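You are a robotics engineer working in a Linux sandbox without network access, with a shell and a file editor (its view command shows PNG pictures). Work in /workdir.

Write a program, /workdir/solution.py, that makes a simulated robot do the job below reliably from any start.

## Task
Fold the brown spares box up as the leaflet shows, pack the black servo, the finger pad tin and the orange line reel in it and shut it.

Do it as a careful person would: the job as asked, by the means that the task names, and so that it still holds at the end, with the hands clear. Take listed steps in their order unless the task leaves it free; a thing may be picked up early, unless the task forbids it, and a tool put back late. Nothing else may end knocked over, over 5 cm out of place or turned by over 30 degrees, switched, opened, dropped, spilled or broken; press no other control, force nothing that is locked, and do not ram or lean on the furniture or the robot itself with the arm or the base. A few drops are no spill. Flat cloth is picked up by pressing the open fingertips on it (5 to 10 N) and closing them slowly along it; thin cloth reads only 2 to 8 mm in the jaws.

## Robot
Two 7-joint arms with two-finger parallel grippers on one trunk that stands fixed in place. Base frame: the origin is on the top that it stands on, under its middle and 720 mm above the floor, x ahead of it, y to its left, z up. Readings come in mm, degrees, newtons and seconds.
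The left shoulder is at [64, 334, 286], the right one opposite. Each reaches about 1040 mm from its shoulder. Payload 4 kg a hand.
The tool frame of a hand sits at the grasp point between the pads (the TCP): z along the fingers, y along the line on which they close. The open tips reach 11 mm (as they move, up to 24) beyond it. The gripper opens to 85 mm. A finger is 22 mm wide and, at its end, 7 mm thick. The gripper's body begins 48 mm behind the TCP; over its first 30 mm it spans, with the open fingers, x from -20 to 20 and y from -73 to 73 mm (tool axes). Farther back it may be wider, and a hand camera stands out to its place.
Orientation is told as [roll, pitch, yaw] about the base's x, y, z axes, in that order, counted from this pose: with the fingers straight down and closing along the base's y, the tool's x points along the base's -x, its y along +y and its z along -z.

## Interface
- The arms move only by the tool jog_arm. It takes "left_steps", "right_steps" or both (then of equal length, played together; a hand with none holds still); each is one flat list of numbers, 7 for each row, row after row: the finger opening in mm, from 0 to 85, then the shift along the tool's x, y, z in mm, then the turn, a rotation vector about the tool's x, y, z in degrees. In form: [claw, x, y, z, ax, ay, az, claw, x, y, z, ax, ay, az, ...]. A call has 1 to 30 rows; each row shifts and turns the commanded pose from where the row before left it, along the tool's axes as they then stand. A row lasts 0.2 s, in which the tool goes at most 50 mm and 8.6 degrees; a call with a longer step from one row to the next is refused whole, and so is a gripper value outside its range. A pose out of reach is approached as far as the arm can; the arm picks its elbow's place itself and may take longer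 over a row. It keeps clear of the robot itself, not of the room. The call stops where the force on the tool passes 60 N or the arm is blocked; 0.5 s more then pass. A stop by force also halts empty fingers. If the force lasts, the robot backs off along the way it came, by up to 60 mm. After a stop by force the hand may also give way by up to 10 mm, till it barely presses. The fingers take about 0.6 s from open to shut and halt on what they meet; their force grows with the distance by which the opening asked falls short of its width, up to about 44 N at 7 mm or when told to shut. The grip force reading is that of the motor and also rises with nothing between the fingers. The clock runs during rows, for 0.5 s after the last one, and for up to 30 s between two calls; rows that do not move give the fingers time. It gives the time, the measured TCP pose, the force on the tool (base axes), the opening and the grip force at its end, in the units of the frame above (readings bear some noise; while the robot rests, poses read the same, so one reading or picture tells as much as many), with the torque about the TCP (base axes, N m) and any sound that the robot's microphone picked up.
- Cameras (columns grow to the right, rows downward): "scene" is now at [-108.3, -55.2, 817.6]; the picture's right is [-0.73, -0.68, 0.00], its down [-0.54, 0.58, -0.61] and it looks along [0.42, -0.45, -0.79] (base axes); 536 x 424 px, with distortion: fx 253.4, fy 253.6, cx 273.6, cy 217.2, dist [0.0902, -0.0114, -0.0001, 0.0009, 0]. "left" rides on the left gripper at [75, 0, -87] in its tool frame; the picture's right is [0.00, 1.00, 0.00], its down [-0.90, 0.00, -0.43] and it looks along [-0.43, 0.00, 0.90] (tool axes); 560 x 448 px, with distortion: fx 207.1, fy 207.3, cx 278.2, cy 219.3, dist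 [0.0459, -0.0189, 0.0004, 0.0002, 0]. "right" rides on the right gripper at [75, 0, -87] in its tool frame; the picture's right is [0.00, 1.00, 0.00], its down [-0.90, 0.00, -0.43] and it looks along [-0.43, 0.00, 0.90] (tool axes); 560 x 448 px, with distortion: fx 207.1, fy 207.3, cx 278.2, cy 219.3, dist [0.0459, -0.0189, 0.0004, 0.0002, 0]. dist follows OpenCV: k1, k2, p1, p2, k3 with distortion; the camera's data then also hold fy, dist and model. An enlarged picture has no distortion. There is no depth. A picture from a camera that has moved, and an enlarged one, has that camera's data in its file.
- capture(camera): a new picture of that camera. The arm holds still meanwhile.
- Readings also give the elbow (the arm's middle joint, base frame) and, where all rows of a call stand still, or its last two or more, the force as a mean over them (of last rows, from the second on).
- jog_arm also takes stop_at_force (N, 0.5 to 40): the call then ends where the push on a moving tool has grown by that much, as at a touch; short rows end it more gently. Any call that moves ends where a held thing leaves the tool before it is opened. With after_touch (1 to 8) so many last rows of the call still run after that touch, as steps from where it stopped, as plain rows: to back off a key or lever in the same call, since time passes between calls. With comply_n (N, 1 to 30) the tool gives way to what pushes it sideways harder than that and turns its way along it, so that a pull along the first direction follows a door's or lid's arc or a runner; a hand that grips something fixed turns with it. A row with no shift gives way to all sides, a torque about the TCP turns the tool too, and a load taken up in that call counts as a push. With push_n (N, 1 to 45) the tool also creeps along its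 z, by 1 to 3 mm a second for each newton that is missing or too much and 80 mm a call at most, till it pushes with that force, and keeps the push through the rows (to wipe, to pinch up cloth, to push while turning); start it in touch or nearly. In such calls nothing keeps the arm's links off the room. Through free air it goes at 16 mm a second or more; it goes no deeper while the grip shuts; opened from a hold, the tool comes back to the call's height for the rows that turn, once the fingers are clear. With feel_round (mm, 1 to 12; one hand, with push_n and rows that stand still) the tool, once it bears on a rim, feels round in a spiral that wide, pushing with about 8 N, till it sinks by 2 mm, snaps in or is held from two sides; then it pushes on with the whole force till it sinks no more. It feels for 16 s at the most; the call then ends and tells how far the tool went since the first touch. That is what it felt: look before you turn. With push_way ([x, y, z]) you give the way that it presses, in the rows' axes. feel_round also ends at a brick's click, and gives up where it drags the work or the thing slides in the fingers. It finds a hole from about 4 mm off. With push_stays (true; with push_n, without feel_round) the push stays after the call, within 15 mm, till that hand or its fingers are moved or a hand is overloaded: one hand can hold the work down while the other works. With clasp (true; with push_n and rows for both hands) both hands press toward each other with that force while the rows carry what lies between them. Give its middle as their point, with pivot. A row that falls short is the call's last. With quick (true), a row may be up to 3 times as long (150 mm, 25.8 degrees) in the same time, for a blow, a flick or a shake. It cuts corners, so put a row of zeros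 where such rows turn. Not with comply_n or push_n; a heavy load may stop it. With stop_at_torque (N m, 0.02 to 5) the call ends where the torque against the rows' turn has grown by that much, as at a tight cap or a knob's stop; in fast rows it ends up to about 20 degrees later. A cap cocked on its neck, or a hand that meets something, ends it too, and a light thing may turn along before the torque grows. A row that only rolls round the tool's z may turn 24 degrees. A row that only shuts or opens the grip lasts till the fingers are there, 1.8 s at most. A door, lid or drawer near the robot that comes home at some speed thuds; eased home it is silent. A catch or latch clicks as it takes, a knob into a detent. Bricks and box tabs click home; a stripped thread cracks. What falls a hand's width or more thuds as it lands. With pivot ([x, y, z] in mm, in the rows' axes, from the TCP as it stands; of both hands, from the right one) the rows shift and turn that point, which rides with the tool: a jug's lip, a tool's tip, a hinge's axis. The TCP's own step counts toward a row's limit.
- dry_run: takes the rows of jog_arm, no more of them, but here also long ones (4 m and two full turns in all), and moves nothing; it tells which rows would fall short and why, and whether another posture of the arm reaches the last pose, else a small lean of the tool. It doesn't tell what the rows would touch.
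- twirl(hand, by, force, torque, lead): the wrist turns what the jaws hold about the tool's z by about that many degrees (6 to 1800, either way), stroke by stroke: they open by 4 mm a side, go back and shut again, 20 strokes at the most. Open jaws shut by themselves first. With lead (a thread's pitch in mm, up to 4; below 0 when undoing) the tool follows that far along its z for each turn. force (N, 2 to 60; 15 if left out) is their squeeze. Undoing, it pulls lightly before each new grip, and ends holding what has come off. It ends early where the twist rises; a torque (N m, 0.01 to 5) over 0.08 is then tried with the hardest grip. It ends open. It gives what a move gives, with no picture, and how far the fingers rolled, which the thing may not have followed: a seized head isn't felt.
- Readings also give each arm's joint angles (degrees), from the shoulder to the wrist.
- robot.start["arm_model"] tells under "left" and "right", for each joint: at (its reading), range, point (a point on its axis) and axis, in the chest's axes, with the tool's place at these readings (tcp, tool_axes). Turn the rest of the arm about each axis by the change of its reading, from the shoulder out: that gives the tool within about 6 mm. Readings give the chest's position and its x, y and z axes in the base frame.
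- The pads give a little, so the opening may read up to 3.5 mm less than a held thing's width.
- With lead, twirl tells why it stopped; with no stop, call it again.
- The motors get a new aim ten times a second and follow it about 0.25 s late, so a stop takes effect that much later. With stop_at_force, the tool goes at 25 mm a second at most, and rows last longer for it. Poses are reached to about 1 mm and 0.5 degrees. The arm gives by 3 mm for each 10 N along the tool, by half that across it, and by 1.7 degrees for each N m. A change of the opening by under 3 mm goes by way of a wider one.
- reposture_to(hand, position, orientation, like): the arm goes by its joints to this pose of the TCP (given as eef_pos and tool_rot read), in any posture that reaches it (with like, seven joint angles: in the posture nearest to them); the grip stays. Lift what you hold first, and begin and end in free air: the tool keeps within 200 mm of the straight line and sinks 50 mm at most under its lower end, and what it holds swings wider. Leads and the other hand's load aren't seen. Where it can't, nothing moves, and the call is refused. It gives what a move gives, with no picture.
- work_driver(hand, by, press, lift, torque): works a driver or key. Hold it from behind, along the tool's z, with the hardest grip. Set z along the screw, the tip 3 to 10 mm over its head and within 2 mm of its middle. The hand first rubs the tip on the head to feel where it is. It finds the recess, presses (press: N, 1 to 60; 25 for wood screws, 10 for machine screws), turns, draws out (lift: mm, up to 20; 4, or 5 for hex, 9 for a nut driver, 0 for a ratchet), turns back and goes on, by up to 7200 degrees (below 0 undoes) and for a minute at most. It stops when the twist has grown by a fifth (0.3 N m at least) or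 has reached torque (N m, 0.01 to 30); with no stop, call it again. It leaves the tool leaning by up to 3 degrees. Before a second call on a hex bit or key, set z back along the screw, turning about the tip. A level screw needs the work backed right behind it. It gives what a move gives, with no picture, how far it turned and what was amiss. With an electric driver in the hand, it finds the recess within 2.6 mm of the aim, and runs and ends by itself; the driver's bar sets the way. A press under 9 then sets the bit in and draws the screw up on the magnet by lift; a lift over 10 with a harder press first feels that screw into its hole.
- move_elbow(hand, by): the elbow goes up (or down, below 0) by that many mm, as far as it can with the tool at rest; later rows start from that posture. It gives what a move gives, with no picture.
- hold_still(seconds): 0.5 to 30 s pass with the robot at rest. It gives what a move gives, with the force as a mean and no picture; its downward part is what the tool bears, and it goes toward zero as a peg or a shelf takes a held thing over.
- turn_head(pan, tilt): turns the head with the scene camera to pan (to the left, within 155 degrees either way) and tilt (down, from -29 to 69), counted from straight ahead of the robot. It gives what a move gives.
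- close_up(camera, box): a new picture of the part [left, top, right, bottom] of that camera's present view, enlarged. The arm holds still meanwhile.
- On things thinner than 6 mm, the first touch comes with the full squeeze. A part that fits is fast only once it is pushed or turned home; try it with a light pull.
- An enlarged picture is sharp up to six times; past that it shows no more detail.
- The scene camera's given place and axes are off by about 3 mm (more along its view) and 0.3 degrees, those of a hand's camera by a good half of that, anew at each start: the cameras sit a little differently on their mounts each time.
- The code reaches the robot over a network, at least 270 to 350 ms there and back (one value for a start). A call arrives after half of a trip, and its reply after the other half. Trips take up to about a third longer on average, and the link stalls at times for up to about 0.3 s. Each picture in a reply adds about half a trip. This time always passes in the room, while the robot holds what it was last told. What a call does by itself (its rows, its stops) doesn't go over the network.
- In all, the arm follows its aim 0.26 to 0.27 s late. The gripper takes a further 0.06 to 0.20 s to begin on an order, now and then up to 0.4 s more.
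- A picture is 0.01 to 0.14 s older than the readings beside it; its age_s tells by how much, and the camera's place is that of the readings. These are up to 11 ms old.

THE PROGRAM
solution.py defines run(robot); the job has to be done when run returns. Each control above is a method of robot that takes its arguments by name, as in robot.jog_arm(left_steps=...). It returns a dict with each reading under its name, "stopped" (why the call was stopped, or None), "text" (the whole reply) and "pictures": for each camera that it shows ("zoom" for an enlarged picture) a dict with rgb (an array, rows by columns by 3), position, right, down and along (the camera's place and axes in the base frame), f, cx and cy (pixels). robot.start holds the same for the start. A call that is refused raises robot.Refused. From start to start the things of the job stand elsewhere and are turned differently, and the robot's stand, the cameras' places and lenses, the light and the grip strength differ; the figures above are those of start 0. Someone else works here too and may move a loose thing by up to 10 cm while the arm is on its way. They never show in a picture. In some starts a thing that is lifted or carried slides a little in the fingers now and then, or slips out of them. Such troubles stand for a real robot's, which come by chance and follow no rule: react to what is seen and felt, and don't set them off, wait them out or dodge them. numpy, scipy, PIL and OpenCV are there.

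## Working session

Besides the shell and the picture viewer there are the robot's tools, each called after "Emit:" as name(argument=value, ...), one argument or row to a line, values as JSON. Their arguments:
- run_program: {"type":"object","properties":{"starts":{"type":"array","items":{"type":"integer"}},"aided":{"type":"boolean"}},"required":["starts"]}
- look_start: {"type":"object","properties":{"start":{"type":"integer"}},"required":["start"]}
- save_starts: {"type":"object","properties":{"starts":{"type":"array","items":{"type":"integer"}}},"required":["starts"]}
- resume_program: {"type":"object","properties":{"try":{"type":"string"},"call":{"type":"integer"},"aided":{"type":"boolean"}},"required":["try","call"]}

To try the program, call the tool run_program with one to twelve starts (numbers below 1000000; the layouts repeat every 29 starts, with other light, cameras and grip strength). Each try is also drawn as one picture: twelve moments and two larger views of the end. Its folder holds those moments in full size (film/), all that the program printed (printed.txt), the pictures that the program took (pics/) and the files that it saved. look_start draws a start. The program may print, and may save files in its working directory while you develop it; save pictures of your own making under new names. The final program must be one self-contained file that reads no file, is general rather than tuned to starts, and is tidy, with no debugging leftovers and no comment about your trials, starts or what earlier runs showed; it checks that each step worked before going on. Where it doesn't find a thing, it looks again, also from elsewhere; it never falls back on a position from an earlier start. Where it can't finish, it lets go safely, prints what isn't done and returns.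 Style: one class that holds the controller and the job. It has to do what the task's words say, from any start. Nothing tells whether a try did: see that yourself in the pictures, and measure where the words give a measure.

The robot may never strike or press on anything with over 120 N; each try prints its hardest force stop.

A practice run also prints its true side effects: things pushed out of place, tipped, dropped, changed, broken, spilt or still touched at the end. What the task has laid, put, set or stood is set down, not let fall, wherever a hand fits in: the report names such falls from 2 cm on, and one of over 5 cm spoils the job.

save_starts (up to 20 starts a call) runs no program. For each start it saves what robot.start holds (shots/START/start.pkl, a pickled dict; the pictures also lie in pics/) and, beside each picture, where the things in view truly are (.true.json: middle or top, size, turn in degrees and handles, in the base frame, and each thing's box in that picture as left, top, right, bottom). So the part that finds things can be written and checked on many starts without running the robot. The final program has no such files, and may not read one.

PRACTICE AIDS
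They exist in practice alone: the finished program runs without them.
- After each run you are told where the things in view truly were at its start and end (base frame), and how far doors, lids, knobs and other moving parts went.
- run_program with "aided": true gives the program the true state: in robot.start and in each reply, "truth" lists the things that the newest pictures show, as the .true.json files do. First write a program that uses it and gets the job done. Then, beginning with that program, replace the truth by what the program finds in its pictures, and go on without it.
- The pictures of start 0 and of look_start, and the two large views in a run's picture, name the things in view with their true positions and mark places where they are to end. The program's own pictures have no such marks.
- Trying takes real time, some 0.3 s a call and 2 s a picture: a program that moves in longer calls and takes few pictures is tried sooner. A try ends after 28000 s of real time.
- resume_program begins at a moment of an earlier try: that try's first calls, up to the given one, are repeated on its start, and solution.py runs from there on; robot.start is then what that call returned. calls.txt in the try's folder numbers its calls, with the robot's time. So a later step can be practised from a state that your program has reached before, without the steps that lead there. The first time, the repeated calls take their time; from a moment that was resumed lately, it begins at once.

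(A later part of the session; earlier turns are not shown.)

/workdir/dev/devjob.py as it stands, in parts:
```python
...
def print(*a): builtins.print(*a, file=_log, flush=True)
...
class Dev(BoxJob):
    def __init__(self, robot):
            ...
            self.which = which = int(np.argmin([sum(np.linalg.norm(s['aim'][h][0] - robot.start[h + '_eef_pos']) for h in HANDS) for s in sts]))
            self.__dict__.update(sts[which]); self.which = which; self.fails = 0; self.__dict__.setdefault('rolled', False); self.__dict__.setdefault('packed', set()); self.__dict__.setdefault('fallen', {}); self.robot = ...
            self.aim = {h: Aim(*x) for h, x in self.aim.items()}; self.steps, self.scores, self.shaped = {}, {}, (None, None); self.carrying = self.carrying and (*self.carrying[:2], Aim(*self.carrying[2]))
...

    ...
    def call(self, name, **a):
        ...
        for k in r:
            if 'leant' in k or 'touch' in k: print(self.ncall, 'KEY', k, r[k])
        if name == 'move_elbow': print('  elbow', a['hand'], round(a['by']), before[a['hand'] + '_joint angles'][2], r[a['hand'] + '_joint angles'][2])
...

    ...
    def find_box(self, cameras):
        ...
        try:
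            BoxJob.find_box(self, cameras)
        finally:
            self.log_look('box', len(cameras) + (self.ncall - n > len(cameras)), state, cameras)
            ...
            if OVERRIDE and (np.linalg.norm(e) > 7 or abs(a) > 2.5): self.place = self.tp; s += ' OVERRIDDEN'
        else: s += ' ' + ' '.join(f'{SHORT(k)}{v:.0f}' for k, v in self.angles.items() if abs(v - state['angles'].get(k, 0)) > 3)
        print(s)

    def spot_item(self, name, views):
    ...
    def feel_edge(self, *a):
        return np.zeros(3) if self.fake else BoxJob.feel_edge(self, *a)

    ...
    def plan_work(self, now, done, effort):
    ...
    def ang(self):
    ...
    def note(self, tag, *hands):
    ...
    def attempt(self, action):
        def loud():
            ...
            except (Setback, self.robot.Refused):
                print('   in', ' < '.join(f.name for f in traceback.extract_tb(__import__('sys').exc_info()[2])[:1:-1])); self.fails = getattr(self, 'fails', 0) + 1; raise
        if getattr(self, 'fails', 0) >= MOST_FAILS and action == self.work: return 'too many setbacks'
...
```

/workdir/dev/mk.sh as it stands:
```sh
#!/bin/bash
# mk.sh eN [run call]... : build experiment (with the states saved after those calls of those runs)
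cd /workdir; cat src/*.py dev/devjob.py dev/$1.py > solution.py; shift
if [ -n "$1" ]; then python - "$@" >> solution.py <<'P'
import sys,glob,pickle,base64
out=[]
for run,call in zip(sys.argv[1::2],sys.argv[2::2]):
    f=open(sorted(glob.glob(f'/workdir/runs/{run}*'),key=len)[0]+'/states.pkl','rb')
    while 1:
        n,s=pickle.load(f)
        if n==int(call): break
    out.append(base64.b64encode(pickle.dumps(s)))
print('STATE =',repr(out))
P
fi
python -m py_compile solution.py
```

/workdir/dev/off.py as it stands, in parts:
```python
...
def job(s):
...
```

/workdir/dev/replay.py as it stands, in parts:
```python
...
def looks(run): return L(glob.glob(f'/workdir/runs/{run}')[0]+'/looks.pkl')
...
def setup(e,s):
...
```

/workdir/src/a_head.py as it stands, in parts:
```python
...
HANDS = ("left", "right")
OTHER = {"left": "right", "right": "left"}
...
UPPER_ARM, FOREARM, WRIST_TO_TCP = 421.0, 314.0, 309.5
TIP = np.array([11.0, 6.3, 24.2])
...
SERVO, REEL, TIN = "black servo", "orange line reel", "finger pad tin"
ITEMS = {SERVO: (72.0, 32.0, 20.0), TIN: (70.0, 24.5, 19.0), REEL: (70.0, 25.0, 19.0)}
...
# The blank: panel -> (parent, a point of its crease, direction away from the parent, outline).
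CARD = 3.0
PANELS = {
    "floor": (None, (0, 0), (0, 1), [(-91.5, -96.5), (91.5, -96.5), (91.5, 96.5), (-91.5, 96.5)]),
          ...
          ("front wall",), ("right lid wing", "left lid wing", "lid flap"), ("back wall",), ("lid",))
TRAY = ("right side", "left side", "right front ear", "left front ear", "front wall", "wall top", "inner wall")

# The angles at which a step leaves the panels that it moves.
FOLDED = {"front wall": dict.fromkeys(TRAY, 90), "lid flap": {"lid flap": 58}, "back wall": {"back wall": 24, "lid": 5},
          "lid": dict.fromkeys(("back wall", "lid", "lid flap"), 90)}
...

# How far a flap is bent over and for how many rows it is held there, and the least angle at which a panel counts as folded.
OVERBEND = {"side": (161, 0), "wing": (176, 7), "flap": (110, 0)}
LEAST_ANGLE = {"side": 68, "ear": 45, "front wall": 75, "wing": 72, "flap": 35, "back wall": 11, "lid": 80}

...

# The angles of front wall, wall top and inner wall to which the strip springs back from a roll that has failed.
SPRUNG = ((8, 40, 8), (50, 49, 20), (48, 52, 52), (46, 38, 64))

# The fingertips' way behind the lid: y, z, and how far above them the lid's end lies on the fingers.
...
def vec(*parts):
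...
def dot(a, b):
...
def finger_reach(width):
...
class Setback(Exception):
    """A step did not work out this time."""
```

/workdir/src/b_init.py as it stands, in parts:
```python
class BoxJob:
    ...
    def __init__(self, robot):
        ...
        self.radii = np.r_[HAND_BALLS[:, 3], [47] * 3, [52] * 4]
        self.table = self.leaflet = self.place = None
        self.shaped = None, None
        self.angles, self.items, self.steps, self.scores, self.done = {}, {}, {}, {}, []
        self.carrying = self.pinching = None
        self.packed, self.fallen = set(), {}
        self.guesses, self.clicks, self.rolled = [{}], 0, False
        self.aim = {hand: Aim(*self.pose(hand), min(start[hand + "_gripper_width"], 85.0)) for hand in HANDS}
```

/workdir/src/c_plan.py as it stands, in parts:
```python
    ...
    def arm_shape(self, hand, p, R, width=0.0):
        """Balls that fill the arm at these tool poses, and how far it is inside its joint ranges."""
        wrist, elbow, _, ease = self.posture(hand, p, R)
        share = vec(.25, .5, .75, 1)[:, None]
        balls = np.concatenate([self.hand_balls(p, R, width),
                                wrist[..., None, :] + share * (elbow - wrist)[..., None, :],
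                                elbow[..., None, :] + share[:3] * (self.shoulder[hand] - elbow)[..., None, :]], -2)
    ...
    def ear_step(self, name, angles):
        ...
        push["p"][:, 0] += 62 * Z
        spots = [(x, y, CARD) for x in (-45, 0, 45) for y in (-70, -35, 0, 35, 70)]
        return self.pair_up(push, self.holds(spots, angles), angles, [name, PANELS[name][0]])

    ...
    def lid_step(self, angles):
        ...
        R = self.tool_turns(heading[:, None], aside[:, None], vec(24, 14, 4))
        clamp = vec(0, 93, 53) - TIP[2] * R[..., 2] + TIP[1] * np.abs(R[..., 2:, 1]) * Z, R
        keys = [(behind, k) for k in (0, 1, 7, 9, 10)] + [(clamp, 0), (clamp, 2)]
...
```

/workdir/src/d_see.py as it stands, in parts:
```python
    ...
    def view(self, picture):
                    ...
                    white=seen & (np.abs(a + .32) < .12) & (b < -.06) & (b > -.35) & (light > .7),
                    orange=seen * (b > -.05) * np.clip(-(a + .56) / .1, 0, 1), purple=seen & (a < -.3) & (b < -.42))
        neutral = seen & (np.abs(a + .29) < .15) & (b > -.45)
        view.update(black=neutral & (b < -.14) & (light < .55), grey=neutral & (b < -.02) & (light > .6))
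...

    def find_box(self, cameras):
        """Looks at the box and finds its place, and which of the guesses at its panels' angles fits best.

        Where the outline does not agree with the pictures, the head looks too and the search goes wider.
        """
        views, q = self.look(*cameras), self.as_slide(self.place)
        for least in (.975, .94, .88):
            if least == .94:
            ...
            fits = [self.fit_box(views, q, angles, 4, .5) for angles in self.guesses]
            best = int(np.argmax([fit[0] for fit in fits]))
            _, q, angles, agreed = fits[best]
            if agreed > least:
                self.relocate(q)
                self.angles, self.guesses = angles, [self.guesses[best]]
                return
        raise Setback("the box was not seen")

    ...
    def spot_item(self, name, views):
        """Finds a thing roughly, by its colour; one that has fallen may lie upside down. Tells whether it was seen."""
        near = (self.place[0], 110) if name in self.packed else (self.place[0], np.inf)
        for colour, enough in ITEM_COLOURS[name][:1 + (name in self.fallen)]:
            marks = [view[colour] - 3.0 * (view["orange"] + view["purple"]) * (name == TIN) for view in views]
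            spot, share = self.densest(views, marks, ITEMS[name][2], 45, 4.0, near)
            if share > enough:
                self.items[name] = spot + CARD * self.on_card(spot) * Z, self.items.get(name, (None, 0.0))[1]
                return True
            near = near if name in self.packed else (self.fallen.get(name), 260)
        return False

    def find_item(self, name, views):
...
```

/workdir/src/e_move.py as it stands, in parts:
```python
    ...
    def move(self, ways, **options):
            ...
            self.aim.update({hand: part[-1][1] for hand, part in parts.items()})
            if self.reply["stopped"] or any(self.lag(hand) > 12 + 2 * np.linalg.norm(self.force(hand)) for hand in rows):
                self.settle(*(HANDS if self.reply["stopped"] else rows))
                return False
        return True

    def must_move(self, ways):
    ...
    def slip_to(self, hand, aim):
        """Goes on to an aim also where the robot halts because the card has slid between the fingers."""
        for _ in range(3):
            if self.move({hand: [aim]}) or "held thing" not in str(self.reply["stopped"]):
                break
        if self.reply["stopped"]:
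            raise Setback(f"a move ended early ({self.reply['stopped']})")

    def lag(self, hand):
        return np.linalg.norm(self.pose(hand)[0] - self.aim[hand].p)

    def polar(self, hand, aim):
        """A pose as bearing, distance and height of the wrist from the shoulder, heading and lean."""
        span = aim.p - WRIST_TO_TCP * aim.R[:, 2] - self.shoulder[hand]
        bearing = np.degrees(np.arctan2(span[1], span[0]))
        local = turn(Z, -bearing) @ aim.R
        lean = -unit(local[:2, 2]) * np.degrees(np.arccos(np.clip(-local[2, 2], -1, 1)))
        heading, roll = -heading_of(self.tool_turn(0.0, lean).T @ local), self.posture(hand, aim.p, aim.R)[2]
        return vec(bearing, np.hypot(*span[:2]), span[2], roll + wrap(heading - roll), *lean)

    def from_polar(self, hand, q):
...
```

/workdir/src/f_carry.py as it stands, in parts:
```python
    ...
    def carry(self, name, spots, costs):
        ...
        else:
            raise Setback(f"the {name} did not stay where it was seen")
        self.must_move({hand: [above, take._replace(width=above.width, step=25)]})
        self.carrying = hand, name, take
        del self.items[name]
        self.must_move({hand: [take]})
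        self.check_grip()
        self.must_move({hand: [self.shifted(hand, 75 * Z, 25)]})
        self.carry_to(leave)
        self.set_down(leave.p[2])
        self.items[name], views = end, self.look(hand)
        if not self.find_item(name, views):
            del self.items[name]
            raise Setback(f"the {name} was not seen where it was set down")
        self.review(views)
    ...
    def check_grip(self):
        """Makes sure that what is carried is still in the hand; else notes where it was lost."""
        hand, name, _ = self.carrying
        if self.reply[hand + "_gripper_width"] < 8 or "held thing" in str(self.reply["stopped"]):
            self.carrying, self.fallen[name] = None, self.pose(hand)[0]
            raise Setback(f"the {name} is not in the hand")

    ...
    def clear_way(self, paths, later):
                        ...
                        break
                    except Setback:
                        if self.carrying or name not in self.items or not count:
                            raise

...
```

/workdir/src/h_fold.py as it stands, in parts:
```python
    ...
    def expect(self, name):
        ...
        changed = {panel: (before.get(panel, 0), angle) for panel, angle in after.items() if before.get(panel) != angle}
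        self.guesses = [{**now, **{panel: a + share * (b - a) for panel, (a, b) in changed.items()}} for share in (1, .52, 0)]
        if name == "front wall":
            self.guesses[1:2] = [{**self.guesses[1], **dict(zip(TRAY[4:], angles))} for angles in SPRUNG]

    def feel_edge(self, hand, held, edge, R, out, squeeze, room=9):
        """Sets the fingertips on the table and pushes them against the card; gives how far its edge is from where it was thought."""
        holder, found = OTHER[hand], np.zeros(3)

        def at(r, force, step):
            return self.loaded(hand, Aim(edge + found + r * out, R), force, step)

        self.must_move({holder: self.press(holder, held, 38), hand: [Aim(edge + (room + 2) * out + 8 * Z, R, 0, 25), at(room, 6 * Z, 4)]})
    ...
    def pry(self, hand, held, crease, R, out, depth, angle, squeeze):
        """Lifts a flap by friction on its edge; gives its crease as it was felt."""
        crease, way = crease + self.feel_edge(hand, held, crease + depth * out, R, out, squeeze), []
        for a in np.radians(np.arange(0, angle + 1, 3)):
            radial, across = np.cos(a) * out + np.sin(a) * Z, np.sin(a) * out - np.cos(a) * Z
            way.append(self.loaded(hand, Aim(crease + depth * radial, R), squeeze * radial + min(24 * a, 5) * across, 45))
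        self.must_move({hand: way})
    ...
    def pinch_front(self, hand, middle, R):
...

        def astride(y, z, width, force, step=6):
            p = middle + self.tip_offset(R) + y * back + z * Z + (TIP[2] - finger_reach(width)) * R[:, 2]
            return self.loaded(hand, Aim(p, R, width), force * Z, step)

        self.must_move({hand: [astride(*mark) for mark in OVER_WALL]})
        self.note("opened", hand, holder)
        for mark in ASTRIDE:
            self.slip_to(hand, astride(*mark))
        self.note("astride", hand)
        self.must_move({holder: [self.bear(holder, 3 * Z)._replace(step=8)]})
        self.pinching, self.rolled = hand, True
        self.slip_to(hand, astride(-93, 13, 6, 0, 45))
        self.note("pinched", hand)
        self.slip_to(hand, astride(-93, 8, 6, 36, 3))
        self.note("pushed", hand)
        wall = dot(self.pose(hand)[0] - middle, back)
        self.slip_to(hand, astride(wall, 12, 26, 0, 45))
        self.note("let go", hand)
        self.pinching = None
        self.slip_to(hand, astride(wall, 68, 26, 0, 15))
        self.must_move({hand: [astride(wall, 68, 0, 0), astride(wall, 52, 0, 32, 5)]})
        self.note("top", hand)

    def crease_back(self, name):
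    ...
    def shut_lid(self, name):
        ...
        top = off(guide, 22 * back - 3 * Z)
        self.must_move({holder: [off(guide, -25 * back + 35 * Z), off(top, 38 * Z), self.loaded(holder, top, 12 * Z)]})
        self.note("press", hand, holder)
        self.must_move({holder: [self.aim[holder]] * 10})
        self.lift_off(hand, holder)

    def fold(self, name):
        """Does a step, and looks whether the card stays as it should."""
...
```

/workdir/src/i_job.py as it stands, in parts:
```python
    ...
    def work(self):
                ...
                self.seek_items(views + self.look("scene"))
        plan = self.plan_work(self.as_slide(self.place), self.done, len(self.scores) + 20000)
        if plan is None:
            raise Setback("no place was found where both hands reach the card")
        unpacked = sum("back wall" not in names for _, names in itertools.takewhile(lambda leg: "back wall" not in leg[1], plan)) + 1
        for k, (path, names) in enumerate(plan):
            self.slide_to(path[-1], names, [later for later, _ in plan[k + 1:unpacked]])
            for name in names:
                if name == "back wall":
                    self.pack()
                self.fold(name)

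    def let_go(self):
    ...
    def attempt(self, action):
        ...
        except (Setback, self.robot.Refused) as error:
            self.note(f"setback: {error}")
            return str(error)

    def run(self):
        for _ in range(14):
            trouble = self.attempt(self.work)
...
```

```bash
cd /workdir; cp -r src old/src_062; python - <<'E'
def sub(p,*pairs):
    s=open(p).read()
    for a,b in zip(pairs[::2],pairs[1::2]):
        assert s.count(a)==1,(p,a,s.count(a)); s=s.replace(a,b)
    open(p,'w').write(s)
open('/workdir/dev/ed.py','w').write('''def sub(p,*pairs):
    p='/workdir/'+p; s=open(p).read()
    for a,b in zip(pairs[::2],pairs[1::2]):
        assert s.count(a)==1,(p,a,s.count(a)); s=s.replace(a,b)
    open(p,'w').write(s)
''')
sub('src/a_head.py',
'''FOLDED = {"front wall": dict.fromkeys(TRAY, 90), "lid flap"''','''FOLDED = {"front wall": dict.fromkeys(TRAY + BACK_EARS, 90), "lid flap"''',
'''"front wall", "wall top", "inner wall")
''','''"front wall", "wall top", "inner wall")
BACK_EARS = STAGES[1][2:]
''',
'''# The angles of front wall, wall top and inner wall to which the strip springs back from a roll that has failed.
SPRUNG = ((8, 40, 8), (50, 49, 20), (48, 52, 52), (46, 38, 64))
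''','''# Other angles at which some steps may leave their panels: the front strip and the lid spring back, or the wrong crease bends.
OUTCOMES = {
    "front wall": (TRAY[4:], ((8, 40, 8), (50, 49, 20), (48, 52, 52), (46, 38, 64), (50, 14, 76), (19, 18, 80))),
    "back wall": (("back wall", "lid"), ((80, 4), (50, 4), (0, 25))),
    "lid": (("back wall", "lid", "lid flap"), ((86, 72, 45), (68, 60, 45), (48, 48, 45), (26, 36, 45), (80, 4, 45))),
}
''',
'''    """A step did not work out this time."""
''','''    """A step did not work out this time."""


class Lost(Setback):
    """A thing is not where it was thought to be; the plan for the folds still stands."""
''')
sub('src/b_init.py',
'''        self.table = self.leaflet = self.place = None
''','''        self.table = self.leaflet = self.place = self.plan = None
''',
'''        self.packed, self.fallen = set(), {}
''','''        self.packed, self.fallen, self.barred = set(), {}, []
''')
sub('src/c_plan.py',
'''        wrist, elbow, _, ease = self.posture(hand, p, R)
        share''','''        wrist, elbow, _, ease = self.posture(hand, p, R)
        for spot in (spot for arm, spot in self.barred if arm == hand):
            ease = np.minimum(ease, np.linalg.norm(wrist - spot, axis=-1) - 50)
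        share''',
'''        spots = [(x, y, CARD) for x in (-45, 0, 45) for y in (-70, -35, 0, 35, 70)]
''','''        spots = [(x, y, CARD) for x in (-45, 0, 45) for y in ((-60,) if self.packed else (-70, -35, 0, 35, 70))]
''',
'''        clamp = vec(0, 93, 53) -''','''        clamp = vec(0, 87, 55) -''')
sub('src/d_see.py',
'''orange=seen * (b > -.05) * np.clip(-(a + .56) / .1, 0, 1), purple=seen & (a < -.3) & (b < -.42))
''','''orange=seen * (b > -.05) * np.clip(-(a + .57) / .15, 0, 1) * np.clip(2 * light - 1, 0, 1),
                    purple=seen & (a < -.3) & (b < -.42))
''',
'''    def find_box(self, cameras):
        """Looks at the box and finds its place, and which of the guesses at its panels' angles fits best.

        Where the outline does not agree with the pictures, the head looks too and the search goes wider.
        """
        views, q = self.look(*cameras), self.as_slide(self.place)
''','''    def find_box(self, cameras, earlier=()):
        """Looks at the box, finds its place, and puts first the guess at its panels' angles that fits best; gives the views.

        Where the outline does not agree with the pictures, the head looks too and the search goes wider.
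        """
        views, q = [*earlier, *self.look(*cameras)], self.as_slide(self.place)
''',
'''            best = int(np.argmax([fit[0] for fit in fits]))
''','''            best = int(np.argmax([fit[0] + 250 * (k == 0) for k, fit in enumerate(fits)]))
''',
'''                self.angles, self.guesses = angles, [self.guesses[best]]
                return
''','''                self.angles = angles
                self.guesses.insert(0, self.guesses.pop(best))
                return views
''',
'''        near = (self.place[0], 110) if name in self.packed else (self.place[0], np.inf)
        for colour, enough in ITEM_COLOURS[name][:1 + (name in self.fallen)]:
            marks = [view[colour] - 3.0 * (view["orange"] + view["purple"]) * (name == TIN) for view in views]
            spot, share = self.densest(views, marks, ITEMS[name][2], 45, 4.0, near)
            if share > enough:
                self.items[name] = spot + CARD * self.on_card(spot) * Z, self.items.get(name, (None, 0.0))[1]
                return True
            near = near if name in self.packed else (self.fallen.get(name), 260)
        return False
''','''        for k, (colour, enough) in enumerate(ITEM_COLOURS[name][:1 + (name in self.fallen)]):
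            near = (self.place[0], 110) if name in self.packed else (self.fallen[name], 260) if k else (self.place[0], np.inf)
            marks = [view[colour] - 3.0 * (view["orange"] + view["purple"]) * (name == TIN) for view in views]
            spot, share = self.densest(views, marks, ITEMS[name][2], 45, 4.0, near)
            if name in self.items:
                known, there = self.densest(views, marks, ITEMS[name][2], 45, 4.0, (self.items[name][0], 35))
                spot = known if there > max(enough, .6 * share) else spot
            if share > enough:
                self.items[name] = spot + CARD * self.on_card(spot) * Z, self.items.get(name, (None, 0.0))[1]
                return True
        return False
''')
sub('src/e_move.py',
'''            if self.reply["stopped"] or any(self.lag(hand) > 12 + 2 * np.linalg.norm(self.force(hand)) for hand in rows):
                self.settle(*(HANDS if self.reply["stopped"] else rows))
                return False
        return True
''','''            if self.reply["stopped"]:
                self.settle(*HANDS)
                return False
            for hand in filter(self.fell_short, rows):
                self.barred.append((hand, self.aim[hand].p - WRIST_TO_TCP * self.aim[hand].R[:, 2]))
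                self.scores.clear()
                self.settle(*rows)
                return False
        return True

    def fell_short(self, hand):
        """Whether the last call could not bring a hand to its aim."""
        told = any(key.startswith(hand + " hand out of reach") and "short by" in str(value) for key, value in self.reply.items())
        return told or np.linalg.norm(self.pose(hand)[0] - self.aim[hand].p) > 12 + 2 * np.linalg.norm(self.force(hand))
''',
'''    def lag(self, hand):
        return np.linalg.norm(self.pose(hand)[0] - self.aim[hand].p)

''','')
sub('src/f_carry.py',
'''            raise Setback(f"the {name} did not stay where it was seen")
        self.must_move({hand: [above, take._replace(width=above.width, step=25)]})
''','''            raise Setback(f"the {name} did not stay where it was seen")
        self.must_move({hand: [above, above._replace(p=take.p + 26 * Z, step=25)]})
        self.move({hand: [take._replace(width=above.width, step=5)]}, stop_at_force=5)
        if self.pose(hand)[0][2] > take.p[2] + 4:
            raise Lost(f"the fingers did not get round the {name}")
''',
'''        self.must_move({hand: [self.shifted(hand, 75 * Z, 25)]})
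        self.carry_to(leave)''','''        self.move({hand: [self.shifted(hand, 75 * Z, 25)]})
        self.carry_to(leave)''',
'''            raise Setback(f"the {name} was not seen where it was set down")''','''            raise Lost(f"the {name} was not seen where it was set down")''',
'''            raise Setback(f"the {name} is not in the hand")''','''            raise Lost(f"the {name} is not in the hand")''',
'''        self.check_grip()
        self.bring({self.carrying[0]: aim._replace(p=aim.p + 75 * Z)})
''','''        self.check_grip()
        try:
            self.bring({self.carrying[0]: aim._replace(p=aim.p + 75 * Z)})
        finally:
            self.check_grip()
''',
'''        hand, name, _ = self.carrying
        self.check_grip()
        self.move({hand: [self.shifted(hand, (height''','''        hand, name, _ = self.carrying
        self.move({hand: [self.shifted(hand, (height''',
'''                    except Setback:
                        if self.carrying or name not in self.items or not count:
''','''                    except Setback as error:
                        if self.carrying or isinstance(error, Lost) or name not in self.items or not count:
''')
sub('src/h_fold.py',
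'''        self.guesses = [{**now, **{panel: a + share * (b - a) for panel, (a, b) in changed.items()}} for share in (1, .52, 0)]
        if name == "front wall":
            self.guesses[1:2] = [{**self.guesses[1], **dict(zip(TRAY[4:], angles))} for angles in SPRUNG]
''','''        worked, partly = ({**now, **{panel: a + share * (b - a) for panel, (a, b) in changed.items()}} for share in (1, .52))
        self.guesses = [worked, *(self.outcomes(name, worked) or [partly]), now]

    @staticmethod
    def outcomes(name, angles):
        panels, others = OUTCOMES.get(name, ((), ()))
        return [{**angles, **dict(zip(panels, other))} for other in others]
''',
'''gives how far its edge is from where it was thought."""
        holder, found = OTHER[hand], np.zeros(3)
''','''

        Gives how far its edge is from where it was thought, and how much farther than reckoned the hand has to aim for a force.
        """
        holder, found, slack = OTHER[hand], np.zeros(3), 0.0
''',
'''pushes them against the card; 
''','''pushes them against the card.
''',
'''            return self.loaded(hand, Aim(edge + found + r * out, R), force, step)
''','''            return self.loaded(hand, Aim(edge + found + (r - slack) * out, R), force, step)
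''',
'''        for _ in range(3):
            self.must_move({hand: [at(0, 5 * Z + out, 4), at(0, 4 * Z + squeeze * out, 3)], holder: [self.aim[holder]] * 3 + [brace]})
            self.note("push", hand, holder)
            found += dot(self.pose(hand)[0] - edge - found, out) * out
            if dot(self.force(hand), out) > .55 * squeeze:
                return vec(*found[:2], level)
''','''        way = [at(0, 5 * Z + out, 4)]
        for _ in range(4):
            self.must_move({hand: way + [at(0, 4 * Z + squeeze * out, 3)], holder: [self.aim[holder]] * (3 * len(way)) + [brace]})
            self.note("push", hand, holder)
            p, force, way = self.pose(hand)[0], self.force(hand), []
            found += dot(p - edge - found, out) * out
            slack = np.clip(dot(p - self.aim[hand].p - self.give(hand) @ force, out), 0, 6)
            if dot(force, out) > .55 * squeeze:
                return vec(*found[:2], level), slack
''',
'''        crease, way = crease + self.feel_edge(hand, held, crease + depth * out, R, out, squeeze), []
''','''        found, slack = self.feel_edge(hand, held, crease + depth * out, R, out, squeeze)
        crease, way = crease + found, []
''',
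'''Aim(crease + depth * radial, R), squeeze * radial''','''Aim(crease + (depth - slack) * radial, R), squeeze * radial''',
'''        def astride(y, z, width, force, step=6):
            p = middle + self.tip_offset(R) + y * back + z * Z + (TIP[2] - finger_reach(width)) * R[:, 2]
            return self.loaded(hand, Aim(p, R, width), force * Z, step)
''','''        def astride(y, z, width, force, step=6):
            p = middle + self.tip_offset(R) + y * back + z * Z + (TIP[2] - finger_reach(width)) * R[:, 2]
            return self.loaded(hand, Aim(p, R, width), force * Z, step)

        def squeeze(y, z, width):
            self.slip_to(hand, astride(y, z, width, 0, 45))
            self.slip_to(hand, self.aim[hand]._replace(width=0.0))
            self.note("pinched", hand)
            return dot(self.pose(hand)[0] - middle, back)
''',
'''        self.slip_to(hand, astride(-93, 13, 6, 0, 45))
        self.note("pinched", hand)
        self.slip_to(hand, astride(-93, 8, 6, 36, 3))
        self.note("pushed", hand)
        wall = dot(self.pose(hand)[0] - middle, back)
        self.slip_to(hand, astride(wall, 12, 26, 0, 45))
        self.note("let go", hand)
        self.pinching = None
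        self.slip_to(hand, astride(wall, 68, 26, 0, 15))
        self.must_move({hand: [astride(wall, 68, 0, 0), astride(wall, 52, 0, 32, 5)]})
        self.note("top", hand)
''','''        wall = squeeze(-93, 14, 20)
        width = WALL - 7 * 28 / max(self.reply[hand + "_grip_force"], 1)
        self.slip_to(hand, astride(wall, 8, width * (width > 3), 36, 3))
        self.note("pushed", hand)
        if self.clicks < 2:
            wall = squeeze(wall, self.pose(hand)[0][2] - self.tip_offset(R)[2], 0)
        self.slip_to(hand, self.aim[hand]._replace(width=44))
        self.note("let go", hand)
        self.pinching = None
        self.slip_to(hand, astride(wall, 75, 44, 0, 15))
        self.must_move({hand: [astride(wall, 75, 0, 0)] * 2 + [astride(wall, 52, 0, 32, 5)]})
        self.note("top", hand)
''',
'''        self.must_move({holder: [off(guide, -25 * back + 35 * Z), off(top, 38 * Z), self.loaded(holder, top, 12 * Z)]})
        self.note("press", hand, holder)
        self.must_move({holder: [self.aim[holder]] * 10})
        self.lift_off(hand, holder)
''','''        self.must_move({holder: [off(guide, -35 * back + 60 * Z), off(top, 60 * Z)]})
        self.move({holder: [off(top, 10 * Z, 5)]}, stop_at_force=3.5)
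        self.note("felt", hand, holder)
        tucked = self.pose(holder)[0][2] < top.p[2] + 15
        if tucked:
            self.must_move({holder: [self.loaded(holder, top, 12 * Z)] * 10})
            self.note("press", hand, holder)
        self.lift_off(hand, holder)
        if not tucked:
            self.guesses.append(self.guesses.pop(0))
            raise Setback("the flap did not go in behind the front wall")
''')
s=open('src/h_fold.py').read(); i=s.index('    def fold(self, name):')
s=s[:i]+'''    def stays(self, name):
        """Whether a step's panel was last seen folded."""
        return self.angles.get(name, 0) >= next(angle for key, angle in LEAST_ANGLE.items() if name.endswith(key))

    def fold(self, name):
        """Does a step, and looks whether the card stays as it should; in doubt, and at the shut lid, also from higher up."""
        moves = {"front wall": self.roll_front, "back wall": self.crease_back, "lid": self.shut_lid}
        moves.get(name, self.sweep_ear if "ear" in name else self.fold_flap)(name)
        before, guesses = self.as_slide(self.place), list(self.guesses)
        views = self.find_box(HANDS)
        if "ear" in name and self.angles[name] > 0:
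            dragged = int(self.travel(before, self.as_slide(self.place)) > 22)
            self.guesses, self.angles[name] = [guesses[dragged]], guesses[dragged][name]
        if name == "lid" or not self.stays(name) and "ear" not in name:
            self.withdraw()
            self.face(self.place[0])
            self.guesses = guesses
            self.find_box(("scene", *HANDS), views * (name != "lid"))
        self.note("done " + name)
        if not self.stays(name):
            if name == "back wall":
                self.done = [step for step in self.done if step not in BACK_EARS]
                self.steps, self.scores = {}, {}
            raise Setback(f"the {name} did not stay folded")
        if name == "front wall" and self.clicks < 2:
            self.clicks += 1
            raise Setback("the tabs were not heard to click home")
        self.done.append(name)
        if name == "back wall":
            self.guesses = [guess for guess in self.guesses if guess.get(name, 0) > 0]
        elif "front wall" not in self.done or "ear" not in name:
            self.guesses = [self.angles_after(self.done)]
            self.angles = {**self.guesses[0], name: self.angles[name]}
'''
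open('src/h_fold.py','w').write(s)
sub('src/a_head.py','''CARD = 3.0
''','''CARD, WALL = 3.0, 9.5
''')
sub('src/i_job.py',
'''        plan = self.plan_work(self.as_slide(self.place), self.done, len(self.scores) + 20000)
        if plan is None:
            raise Setback("no place was found where both hands reach the card")
        unpacked = sum("back wall" not in names for _, names in itertools.takewhile(lambda leg: "back wall" not in leg[1], plan)) + 1
        for k, (path, names) in enumerate(plan):
            self.slide_to(path[-1], names, [later for later, _ in plan[k + 1:unpacked]])
            for name in names:
                if name == "back wall":
                    self.pack()
                self.fold(name)
''','''        self.plan = self.plan or self.plan_work(self.as_slide(self.place), self.done, len(self.scores) + 20000)
        if self.plan is None:
            raise Setback("no place was found where both hands reach the card")
        packing = next((k for k, (_, names) in enumerate(self.plan) if "back wall" in names), 0)
        for k, (path, names) in enumerate(self.plan):
            names = [name for name in names if name not in self.done]
            if names:
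                self.slide_to(path[-1], names, [later for later, _ in self.plan[k + 1:packing + 1]])
            for name in names:
                if name == "back wall":
                    self.pack()
                self.fold(name)
''',
'''            self.note(f"setback: {error}")
''','''            self.note(f"setback: {error}")
            self.plan = self.plan if isinstance(error, Lost) else None
''',
'''range(14)''','''range(24)''')
sub('dev/devjob.py',
"self.__dict__.setdefault('fallen', {});","self.__dict__.setdefault('fallen', {}); self.__dict__.setdefault('barred', []); self.plan = None;",
'''    def find_box(self, cameras):
        if self.fake:
            self.guesses = self.guesses[:1]; self.angles = dict(self.guesses[0]); self.reply['time'] += .6 * len(cameras); return
''','''    def find_box(self, cameras, earlier=()):
        if self.fake:
            self.guesses = self.guesses[:1]; self.angles = dict(self.guesses[0]); self.reply['time'] += .6 * len(cameras); return []
''',
"            BoxJob.find_box(self, cameras)\n","            views = BoxJob.find_box(self, cameras, earlier)\n",
"state['angles'].get(k, 0)) > 3)\n        print(s)\n","state['angles'].get(k, 0)) > 3)\n        print(s); return views\n",
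"return np.zeros(3) if self.fake","return (np.zeros(3), 0) if self.fake",
"            if 'leant' in k or 'touch' in k: print(self.ncall, 'KEY', k, r[k])","            if 'leant' in k or 'touch' in k or 'short by' in str(r[k]) and k != 'text': print(self.ncall, 'KEY', k, r[k])",
"self.fails = getattr(self, 'fails', 0) + 1; raise","self.fails = getattr(self, 'fails', 0) + (.4 if isinstance(__import__('sys').exc_info()[1], Lost) else 1); raise")
E
cat dev/e22.py dev/e25.py dev/e21.py; sed -n '/def feel_edge/,/def pry/p' src/h_fold.py | head -12; cat /tmp/plans.txt
```

```text
def run(robot):
    j = Dev(robot)
    j.done.append('left back ear'); j.done = list(dict.fromkeys(j.done)); j.guesses = [j.angles_after(j.done)]; globals()["FIRM_REACH"] = 900
    try:
        for _ in range(2):
            if not j.attempt(lambda: j.fold('front wall')): break
            j.attempt(j.let_go); j.attempt(lambda: j.find_box(HANDS))
    except Exception:
        print(traceback.format_exc())
    print('END', j.reply['time'], j.done[-1:], j.ang())


def run(robot):
    j = Dev(robot); globals()["FIRM_REACH"] = 900
    try:
        for _ in range(2):
            j.attempt(lambda: j.find_box(HANDS))
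            if not j.attempt(lambda: j.fold('front wall')): break
            j.attempt(j.let_go)
    except Exception:
        print(traceback.format_exc())
    print('END', j.reply['time'], j.done[-1:], j.ang())
MOST_FAILS = 1


def run(robot):
    j = Dev(robot)
    try:
        j.run()
    except Exception:
        print(traceback.format_exc())
    print('END', j.reply['time'], 'cpu', round(time.process_time() - j.cpu), j.done[-1:], j.ang())
    builtins.print('end', j.reply['time'], j.done[-1:], 'setbacks', getattr(j, 'fails', 0))
    def feel_edge(self, hand, held, edge, R, out, squeeze, room=9):
        """Sets the fingertips on the table and pushes them against the card.

        Gives how far its edge is from where it was thought, and how much farther than reckoned the hand has to aim for a force.
        """
        holder, found, slack = OTHER[hand], np.zeros(3), 0.0

        def at(r, force, step):
            return self.loaded(hand, Aim(edge + found + (r - slack) * out, R), force, step)

        self.must_move({holder: self.press(holder, held, 38), hand: [Aim(edge + (room + 2) * out + 8 * Z, R, 0, 25), at(room, 6 * Z, 4)]})
        for _ in range(3):
0: [192,-374,76] r234 r649 > [233,-346,76]RS,LS,RFE,LFE,RBE(13) r810 > [391,-405,74]LBE,FW,RLW,LLW(13) > [372,-336,59]LF,BW,L(21)  10s
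1: [157,167,17] r554 r332 > [252,-47,17]RS,LS,RFE,RBE,LBE(12) r557 > [333,-156,36]LFE,FW,RLW,LLW,LF,BW,L(13)  11s
2: [232,205,-5] r406 r292 > [211,172,-5]RS,LS,RFE,RBE(10) r383 > [289,29,39]LFE,LBE,FW,RLW(18) > [283,27,1]LLW,LF,BW,L(18)  14s
3: [240,282,-5] r234 r268 > [196,190,-5]RS,LS,RFE(10) > [174,-35,-14]RBE(23) r505 > [314,-113,53]LFE,LBE,FW,RLW,LLW,LF,BW(16) > [328,-141,18]L(20)  16s
4: [286,-344,18] r226 r787 > [286,-344,18]RS,LS,RFE,LFE,RBE(14) r787 > [442,-364,73]LBE,FW,RLW,LLW,LF(11) > [417,-320,64]BW,L(21)  9s
5: [211,143,-17] r424 > [171,151,-17]RS(21) r344 > [198,-8,29]LS,RFE,RBE(18) r535 > [327,-128,53]LFE,LBE,FW,RLW,LLW,LF,BW(16) > [328,-141,18]L(20)  17s
6: [182,-236,71] r243 r675 > [259,-327,71]RS,LS,RFE,LFE,RBE(20) r721 > [413,-300,80]LBE,FW,RLW,LLW,LF,BW,L(9)  7s
7: [264,-325,40] r238 r739 > [264,-325,40]RS,LS,RFE,LFE,RBE(18) r802 > [422,-382,70]LBE,FW,RLW,LLW,LF(10) > [384,-330,62]BW,L(24)  9s
8: [255,232,4] r515 r265 > [212,-31,4]RS,LS,RFE,RBE(20) r550 > [334,-146,37]LFE,LBE,FW,RLW,LLW,LF,BW,L(8)  10s
```

```bash
cd /workdir; python - <<'E'
import sys; sys.path.insert(0,'dev')
from ed import sub
sub('src/h_fold.py','views * (name != "lid"))','views)',
'''        return self.angles.get(name, 0) >= next(angle for key, angle in LEAST_ANGLE.items() if name.endswith(key))
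''','''        angle = self.angles.get(name, 0) + self.angles.get("back wall", 0) * (name == "lid")
        return angle >= next(least for key, least in LEAST_ANGLE.items() if name.endswith(key))
''')
sub('src/a_head.py','"lid": 80}','"lid": 166}','((80, 4), (50, 4), (0, 25))','((80, 4), (50, 4), (26, 25), (0, 25))',
'the least angle at which a panel counts as folded.','the least angle at which a panel counts as folded\n# (the lid\'s together with the back wall\'s).')
E
cat > dev/e26.py <<'E'


def run(robot):
    j = Dev(robot)
    try:
        if 'lid flap' in j.done:
            j.guesses = [j.angles_after(j.done)]; j.guesses += j.outcomes('back wall', j.guesses[0])[:3]
        elif j.aim['left'].p[2] < 80 and j.aim['right'].p[2] < 80:
            step = j.step_for('front wall', j.done); score, hand, i, k = j.rate_step(step, j.place, 0.0)
            j.guesses = [j.angles_after(j.done)]; j.expect('front wall')
            push = {key: value[i] for key, value in step['push'].items() if np.ndim(value)}
            j.pinch_front(hand, j.posed(push['spot'], push['R'][0]).p, j.place[1] @ push['R'][-1]); j.lift_off(hand, OTHER[hand]); j.find_box(HANDS); j.note('after')
            if j.clicks > 1: j.done.append('front wall'); j.guesses = [j.angles_after(j.done)]
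        j.run()
    except Exception:
        print(traceback.format_exc())
    print('END', j.reply['time'], 'cpu', round(time.process_time() - j.cpu), j.done[-1:], j.ang())
    builtins.print('end', j.reply['time'], j.done[-1:], 'setbacks', getattr(j, 'fails', 0))
E
cat > /tmp/a.py <<'E'
import sys; sys.path.insert(0,'/workdir/dev')
from replay import *
for run,s,n,name in (('062_start25',25,328,'lid'),('062_start9',9,171,'front wall'),('062_start9',9,161,'front wall'),('047_start21',21,None,'lid'),('046_start17',17,None,'lid')):
    E=[e for e in looks(run) if e[1]=='box']; e=[e for e in E if e[0]==n][0] if n else E[-1]; j=setup(e,s); q=j.as_slide(j.place)
    j.guesses=[j.angles_after(j.done)]; j.expect(name); keys=OUTCOMES[name][0]
    if n==171: q=j.as_slide(j.tp)+(3,3,1)
    fits=[j.fit_box(j.views,q,g,4,.5) for g in j.guesses]; b=max(f[0] for f in fits)
    print(run,[round(j.true.get(k,0)) for k in keys],*[f"{round(f[0]-b)}:{f[3]:.3f}{[round(f[2].get(k,0)) for k in keys]}" for f in fits])
bad=[]
for s in range(29):
    j=job(s); V=[j.crop(v) for v in j.V.values()]; t=j.T.get(REEL)
    spot,share=j.densest(V,[v['orange'] for v in V],19,45,4.)
    bad.append(f"{s}:{share:.2f}/{np.linalg.norm(spot[:2]-t['centre'][:2]):.0f}" if t else f"{s}:{share:.2f}/-")
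print(*bad)
E
python /tmp/a.py; bash dev/mk.sh e26 062_start9 148 062_start22 141 062_start25 310
```

```text
062_start25 [86, 75, 23] -1934:0.954[75, 87, 88] 0:0.993[88, 72, 43] -1112:0.992[89, 70, 44] -6377:0.856[67, 64, 45] -38180:0.594[-61, -27, 39] -5704:0.879[104, 16, 45] -36178:0.061[48, 5, 58]
062_start9 [52, 12, 76] -1278:0.982[82, 90, 90] -3931:0.976[40, 44, 11] -300:0.988[50, 54, 24] -266:0.989[49, 48, 48] -240:0.989[48, 34, 61] 0:0.990[51, 12, 77] -1951:0.986[46, 16, 78] -16688:0.857[0, 0, 0]
062_start9 [90, 35, 124] 0:0.972[90, 90, 90] -5701:0.950[37, 48, 10] -1572:0.964[60, 48, 18] -2570:0.961[66, 46, 50] -2637:0.961[65, 35, 62] -2616:0.958[57, 7, 68] -5290:0.952[48, 14, 71] -15199:0.886[0, 0, 0]
047_start21 [88, 93, 86] 0:0.960[87, 92, 90] -1052:0.959[86, 92, 57] -2374:0.890[76, 60, 45] -3839:0.881[66, 66, 45] -14792:0.526[43, 36, 45] -3117:0.896[101, 13, 45] -26406:0.696[-51, -52, 54]
046_start17 [88, 94, 86] 0:0.973[88, 90, 90] -1253:0.974[91, 86, 66] -2608:0.899[80, 62, 44] -4746:0.879[66, 72, 45] -17277:0.463[50, 42, 45] -3847:0.906[107, 16, 45] -26423:0.718[-54, -50, 52]
0:0.54/8 1:0.54/14 2:0.55/18 3:0.59/9 4:0.49/17 5:0.55/16 6:0.59/22 7:0.62/15 8:0.57/14 9:0.61/11 10:0.70/14 11:0.59/17 12:0.63/20 13:0.60/13 14:0.73/11 15:0.59/15 16:0.43/19 17:0.57/10 18:0.67/2 19:0.44/18 20:0.57/16 21:0.54/15 22:0.68/11 23:0.56/17 24:0.70/18 25:0.45/16 26:0.59/13 27:0.59/13 28:0.67/19
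```

Emit:
resume_program(
  try="062_start25",
  call=310,
  aided=true,
)

```text
start 25: the program ran to its end; ended at 845 s after 25 calls; force stops 2, the hardest at 63 N; side effects: none; picture: runs/063_start25/film.png
truly, at the start (base frame, mm): brown spares box middle [54.0, -174.0, 2.0], turned -1.0 degrees; black servo middle [-1.0, -428.0, 10.0], turned -11.0 degrees; brown spares box inside top [54.0, -172.0, 3.0], turned -1.0 degrees; finger pad tin middle [203.0, -419.0, 10.0], turned 81.0 degrees; orange line reel middle [311.0, -499.0, 10.0], turned 159.0 degrees; leaflet middle [422.0, -210.0, 133.0], turned -89.0 degrees; tape roll middle [566.0, 200.0, 562.0], turned -90.0 degrees; brown spares box right front ear middle [168.0, -298.0, 2.0], turned to -0.0 degrees (shut 90.0, open 0.0); brown spares box right back ear middle [171.0, -55.0, 2.0], turned to 0.0 degrees (shut 90.0, open 0.0)
truly, at the end (base frame, mm): brown spares box middle [131.0, 81.0, 2.0], turned -58.0 degrees; black servo middle [71.0, -518.0, 10.0], turned -1.0 degrees; brown spares box inside top [132.0, 81.0, 3.0], turned -58.0 degrees; finger pad tin middle [101.0, -444.0, 10.0], turned 95.0 degrees; orange line reel middle [311.0, -499.0, 10.0], turned 159.0 degrees; tape roll middle [566.0, 200.0, 562.0], turned -90.0 degrees; tape roll middle [566.0, 350.0, 562.0], turned -90.0 degrees; brown spares box right side middle [182.0, 0.0, 26.0], turned to 81.5 degrees (shut 90.0, open 0.0); brown spares box right front ear middle [92.0, -77.0, 24.0], turned to -36.1 degrees (shut 90.0, open 0.0); brown spares box right back ear middle [288.0, 48.0, 23.0], turned to -35.9 degrees (shut 90.0, open 0.0); brown spares box front wall middle [29.0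, 16.0, 2.0], turned to 0.1 degrees (shut 90.0, open 0.0); brown spares box wall top middle [5.0, 1.0, 2.0], turned to 0.0 degrees (shut 90.0, open 0.0)
truly, parts that move: brown spares box right front ear turns from 90 (shut) to 0 (open) degrees: -0 at the start, -78.1 to -0 on the way, -36.1 at the end; brown spares box right back ear turns from 90 (shut) to 0 (open) degrees: 0 at the start, -78 to 0.1 on the way, -35.9 at the end; brown spares box inner wall turns from 90 (shut) to 0 (open) degrees: 0 at the start, 0 to 0 on the way, 0 at the end; brown spares box wall top turns from 90 (shut) to 0 (open) degrees: -0 at the start, -0 to -0 on the way, 0 at the end; brown spares box front wall turns from 90 (shut) to 0 (open) degrees: -0 at the start, -0 to 0.1 on the way, 0.1 at the end; brown spares box left front ear turns from 90 (shut) to 0 (open) degrees: -0 at the start, -12 to -0 on the way, -2.3 at the end; brown spares box left side turns from 90 (shut) to 0 (open) degrees: 0 at the start, 0 to 53.9 on the way, 28.2 at the end; brown spares box right side turns from 90 (shut) to 0 (open) degrees: 0 at the start, -0.1 to 161.1 on the way, 81.5 at the end
end 845.0 ['left back ear'] setbacks 5
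```

Emit:
resume_program(
  try="062_start9",
  call=148,
  aided=true,
)

```text
start 9: the program ran to its end; ended at 655 s after 89 calls; force stops 0; side effects: none; picture: runs/064_start9/film.png
truly, at the start (base frame, mm): brown spares box middle [156.0, 147.0, 2.0], turned 4.0 degrees; black servo middle [157.0, -128.0, 10.0], turned 74.0 degrees; brown spares box inside top [156.0, 148.0, 3.0], turned 4.0 degrees; finger pad tin middle [223.0, -304.0, 10.0], turned 34.0 degrees; orange line reel middle [295.0, -130.0, 10.0], turned -84.0 degrees; leaflet middle [506.0, 189.0, 133.0], turned -93.0 degrees; brown spares box right front ear middle [280.0, 32.0, 2.0], turned to -0.0 degrees (shut 90.0, open 0.0); brown spares box right side middle [272.0, 154.0, 2.0], turned to 0.0 degrees (shut 90.0, open 0.0); brown spares box front wall middle [164.0, 26.0, 2.0], turned to -0.0 degrees (shut 90.0, open 0.0); brown spares box wall top middle [166.0, -2.0, 2.0], turned to -0.0 degrees (shut 90.0, open 0.0); brown spares box inner wall middle [167.0, -30.0, 2.0], turned to 0.0 degrees (shut 90.0, open 0.0); brown spares box right back ear middle [264.0, 274.0, 2.0], turned to 0.0 degrees (shut 90.0, open 0.0); brown spares box back wall middle [149.0, 268.0, 2.0], turned to -0.0 degrees (shut 90.0, open 0.0); brown spares box left front ear middle [48.0, 17.0, 2.0], turned to -0.0 degrees (shut 90.0, open 0.0); brown spares box left side middle [40.0, 139.0, 2.0], turned to 0.0 degrees (shut 90.0, open 0.0)
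truly, at the end (base frame, mm): brown spares box middle [483.0, -283.0, 2.0], turned -69.0 degrees; black servo middle [335.0, -339.0, 10.0], turned 87.0 degrees; brown spares box inside top [485.0, -282.0, 3.0], turned -69.0 degrees; finger pad tin middle [223.0, -304.0, 10.0], turned 34.0 degrees; orange line reel middle [548.0, -125.0, 10.0], turned -142.0 degrees; brown spares box inner wall middle [371.0, -326.0, 57.0], turned to 71.6 degrees (shut 90.0, open 0.0); brown spares box right front ear middle [416.0, -378.0, 29.0], turned to 82.7 degrees (shut 90.0, open 0.0); leaflet middle [573.0, 169.0, 133.0], turned -90.0 degrees; brown spares box front wall middle [376.0, -324.0, 18.0], turned to 40.9 degrees (shut 90.0, open 0.0); brown spares box left front ear middle [370.0, -257.0, 28.0], turned to 83.5 degrees (shut 90.0, open 0.0); brown spares box right side middle [517.0, -370.0, 26.0], turned to 84.6 degrees (shut 90.0, open 0.0); brown spares box lid flap middle [604.0, -237.0, 233.0], turned to 0.6 degrees (shut 90.0, open 0.0); brown spares box right lid wing middle [645.0, -335.0, 125.0], turned to 1.5 degrees (shut 90.0, open 0.0); brown spares box left side middle [450.0, -195.0, 26.0], turned to 85.2 degrees (shut 90.0, open 0.0); brown spares box lid middle [608.0, -235.0, 122.0], turned to 56.5 degrees (shut 90.0, open 0.0); brown spares box right back ear middle [595.0, -311.0, 28.0], turned to 88.3 degrees (shut 90.0, open 0.0)
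truly, parts that move: brown spares box right front ear turns from 90 (shut) to 0 (open) degrees: -0 at the start, -78.5 to 159.1 on the way, 82.7 at the end; brown spares box right side turns from 90 (shut) to 0 (open) degrees: 0 at the start, 0 to 161.3 on the way, 84.6 at the end; brown spares box front wall turns from 90 (shut) to 0 (open) degrees: -0 at the start, -0.1 to 90.9 on the way, 40.9 at the end; brown spares box wall top turns from 90 (shut) to 0 (open) degrees: -0 at the start, -0 to 60.1 on the way, 21 at the end; brown spares box inner wall turns from 90 (shut) to 0 (open) degrees: 0 at the start, -0.1 to 125.3 on the way, 71.6 at the end; brown spares box right back ear turns from 90 (shut) to 0 (open) degrees: 0 at the start, -78.5 to 156.8 on the way, 88.3 at the end; brown spares box back wall turns from 90 (shut) to 0 (open) degrees: -0 at the start, -0.3 to 35.5 on the way, 35.5 at the end; brown spares box left front ear turns from 90 (shut) to 0 (open) degrees: -0 at the start, -78.5 to 157.5 on the way, 83.5 at the end
end 655.3 ['left back ear'] setbacks 4.4
```

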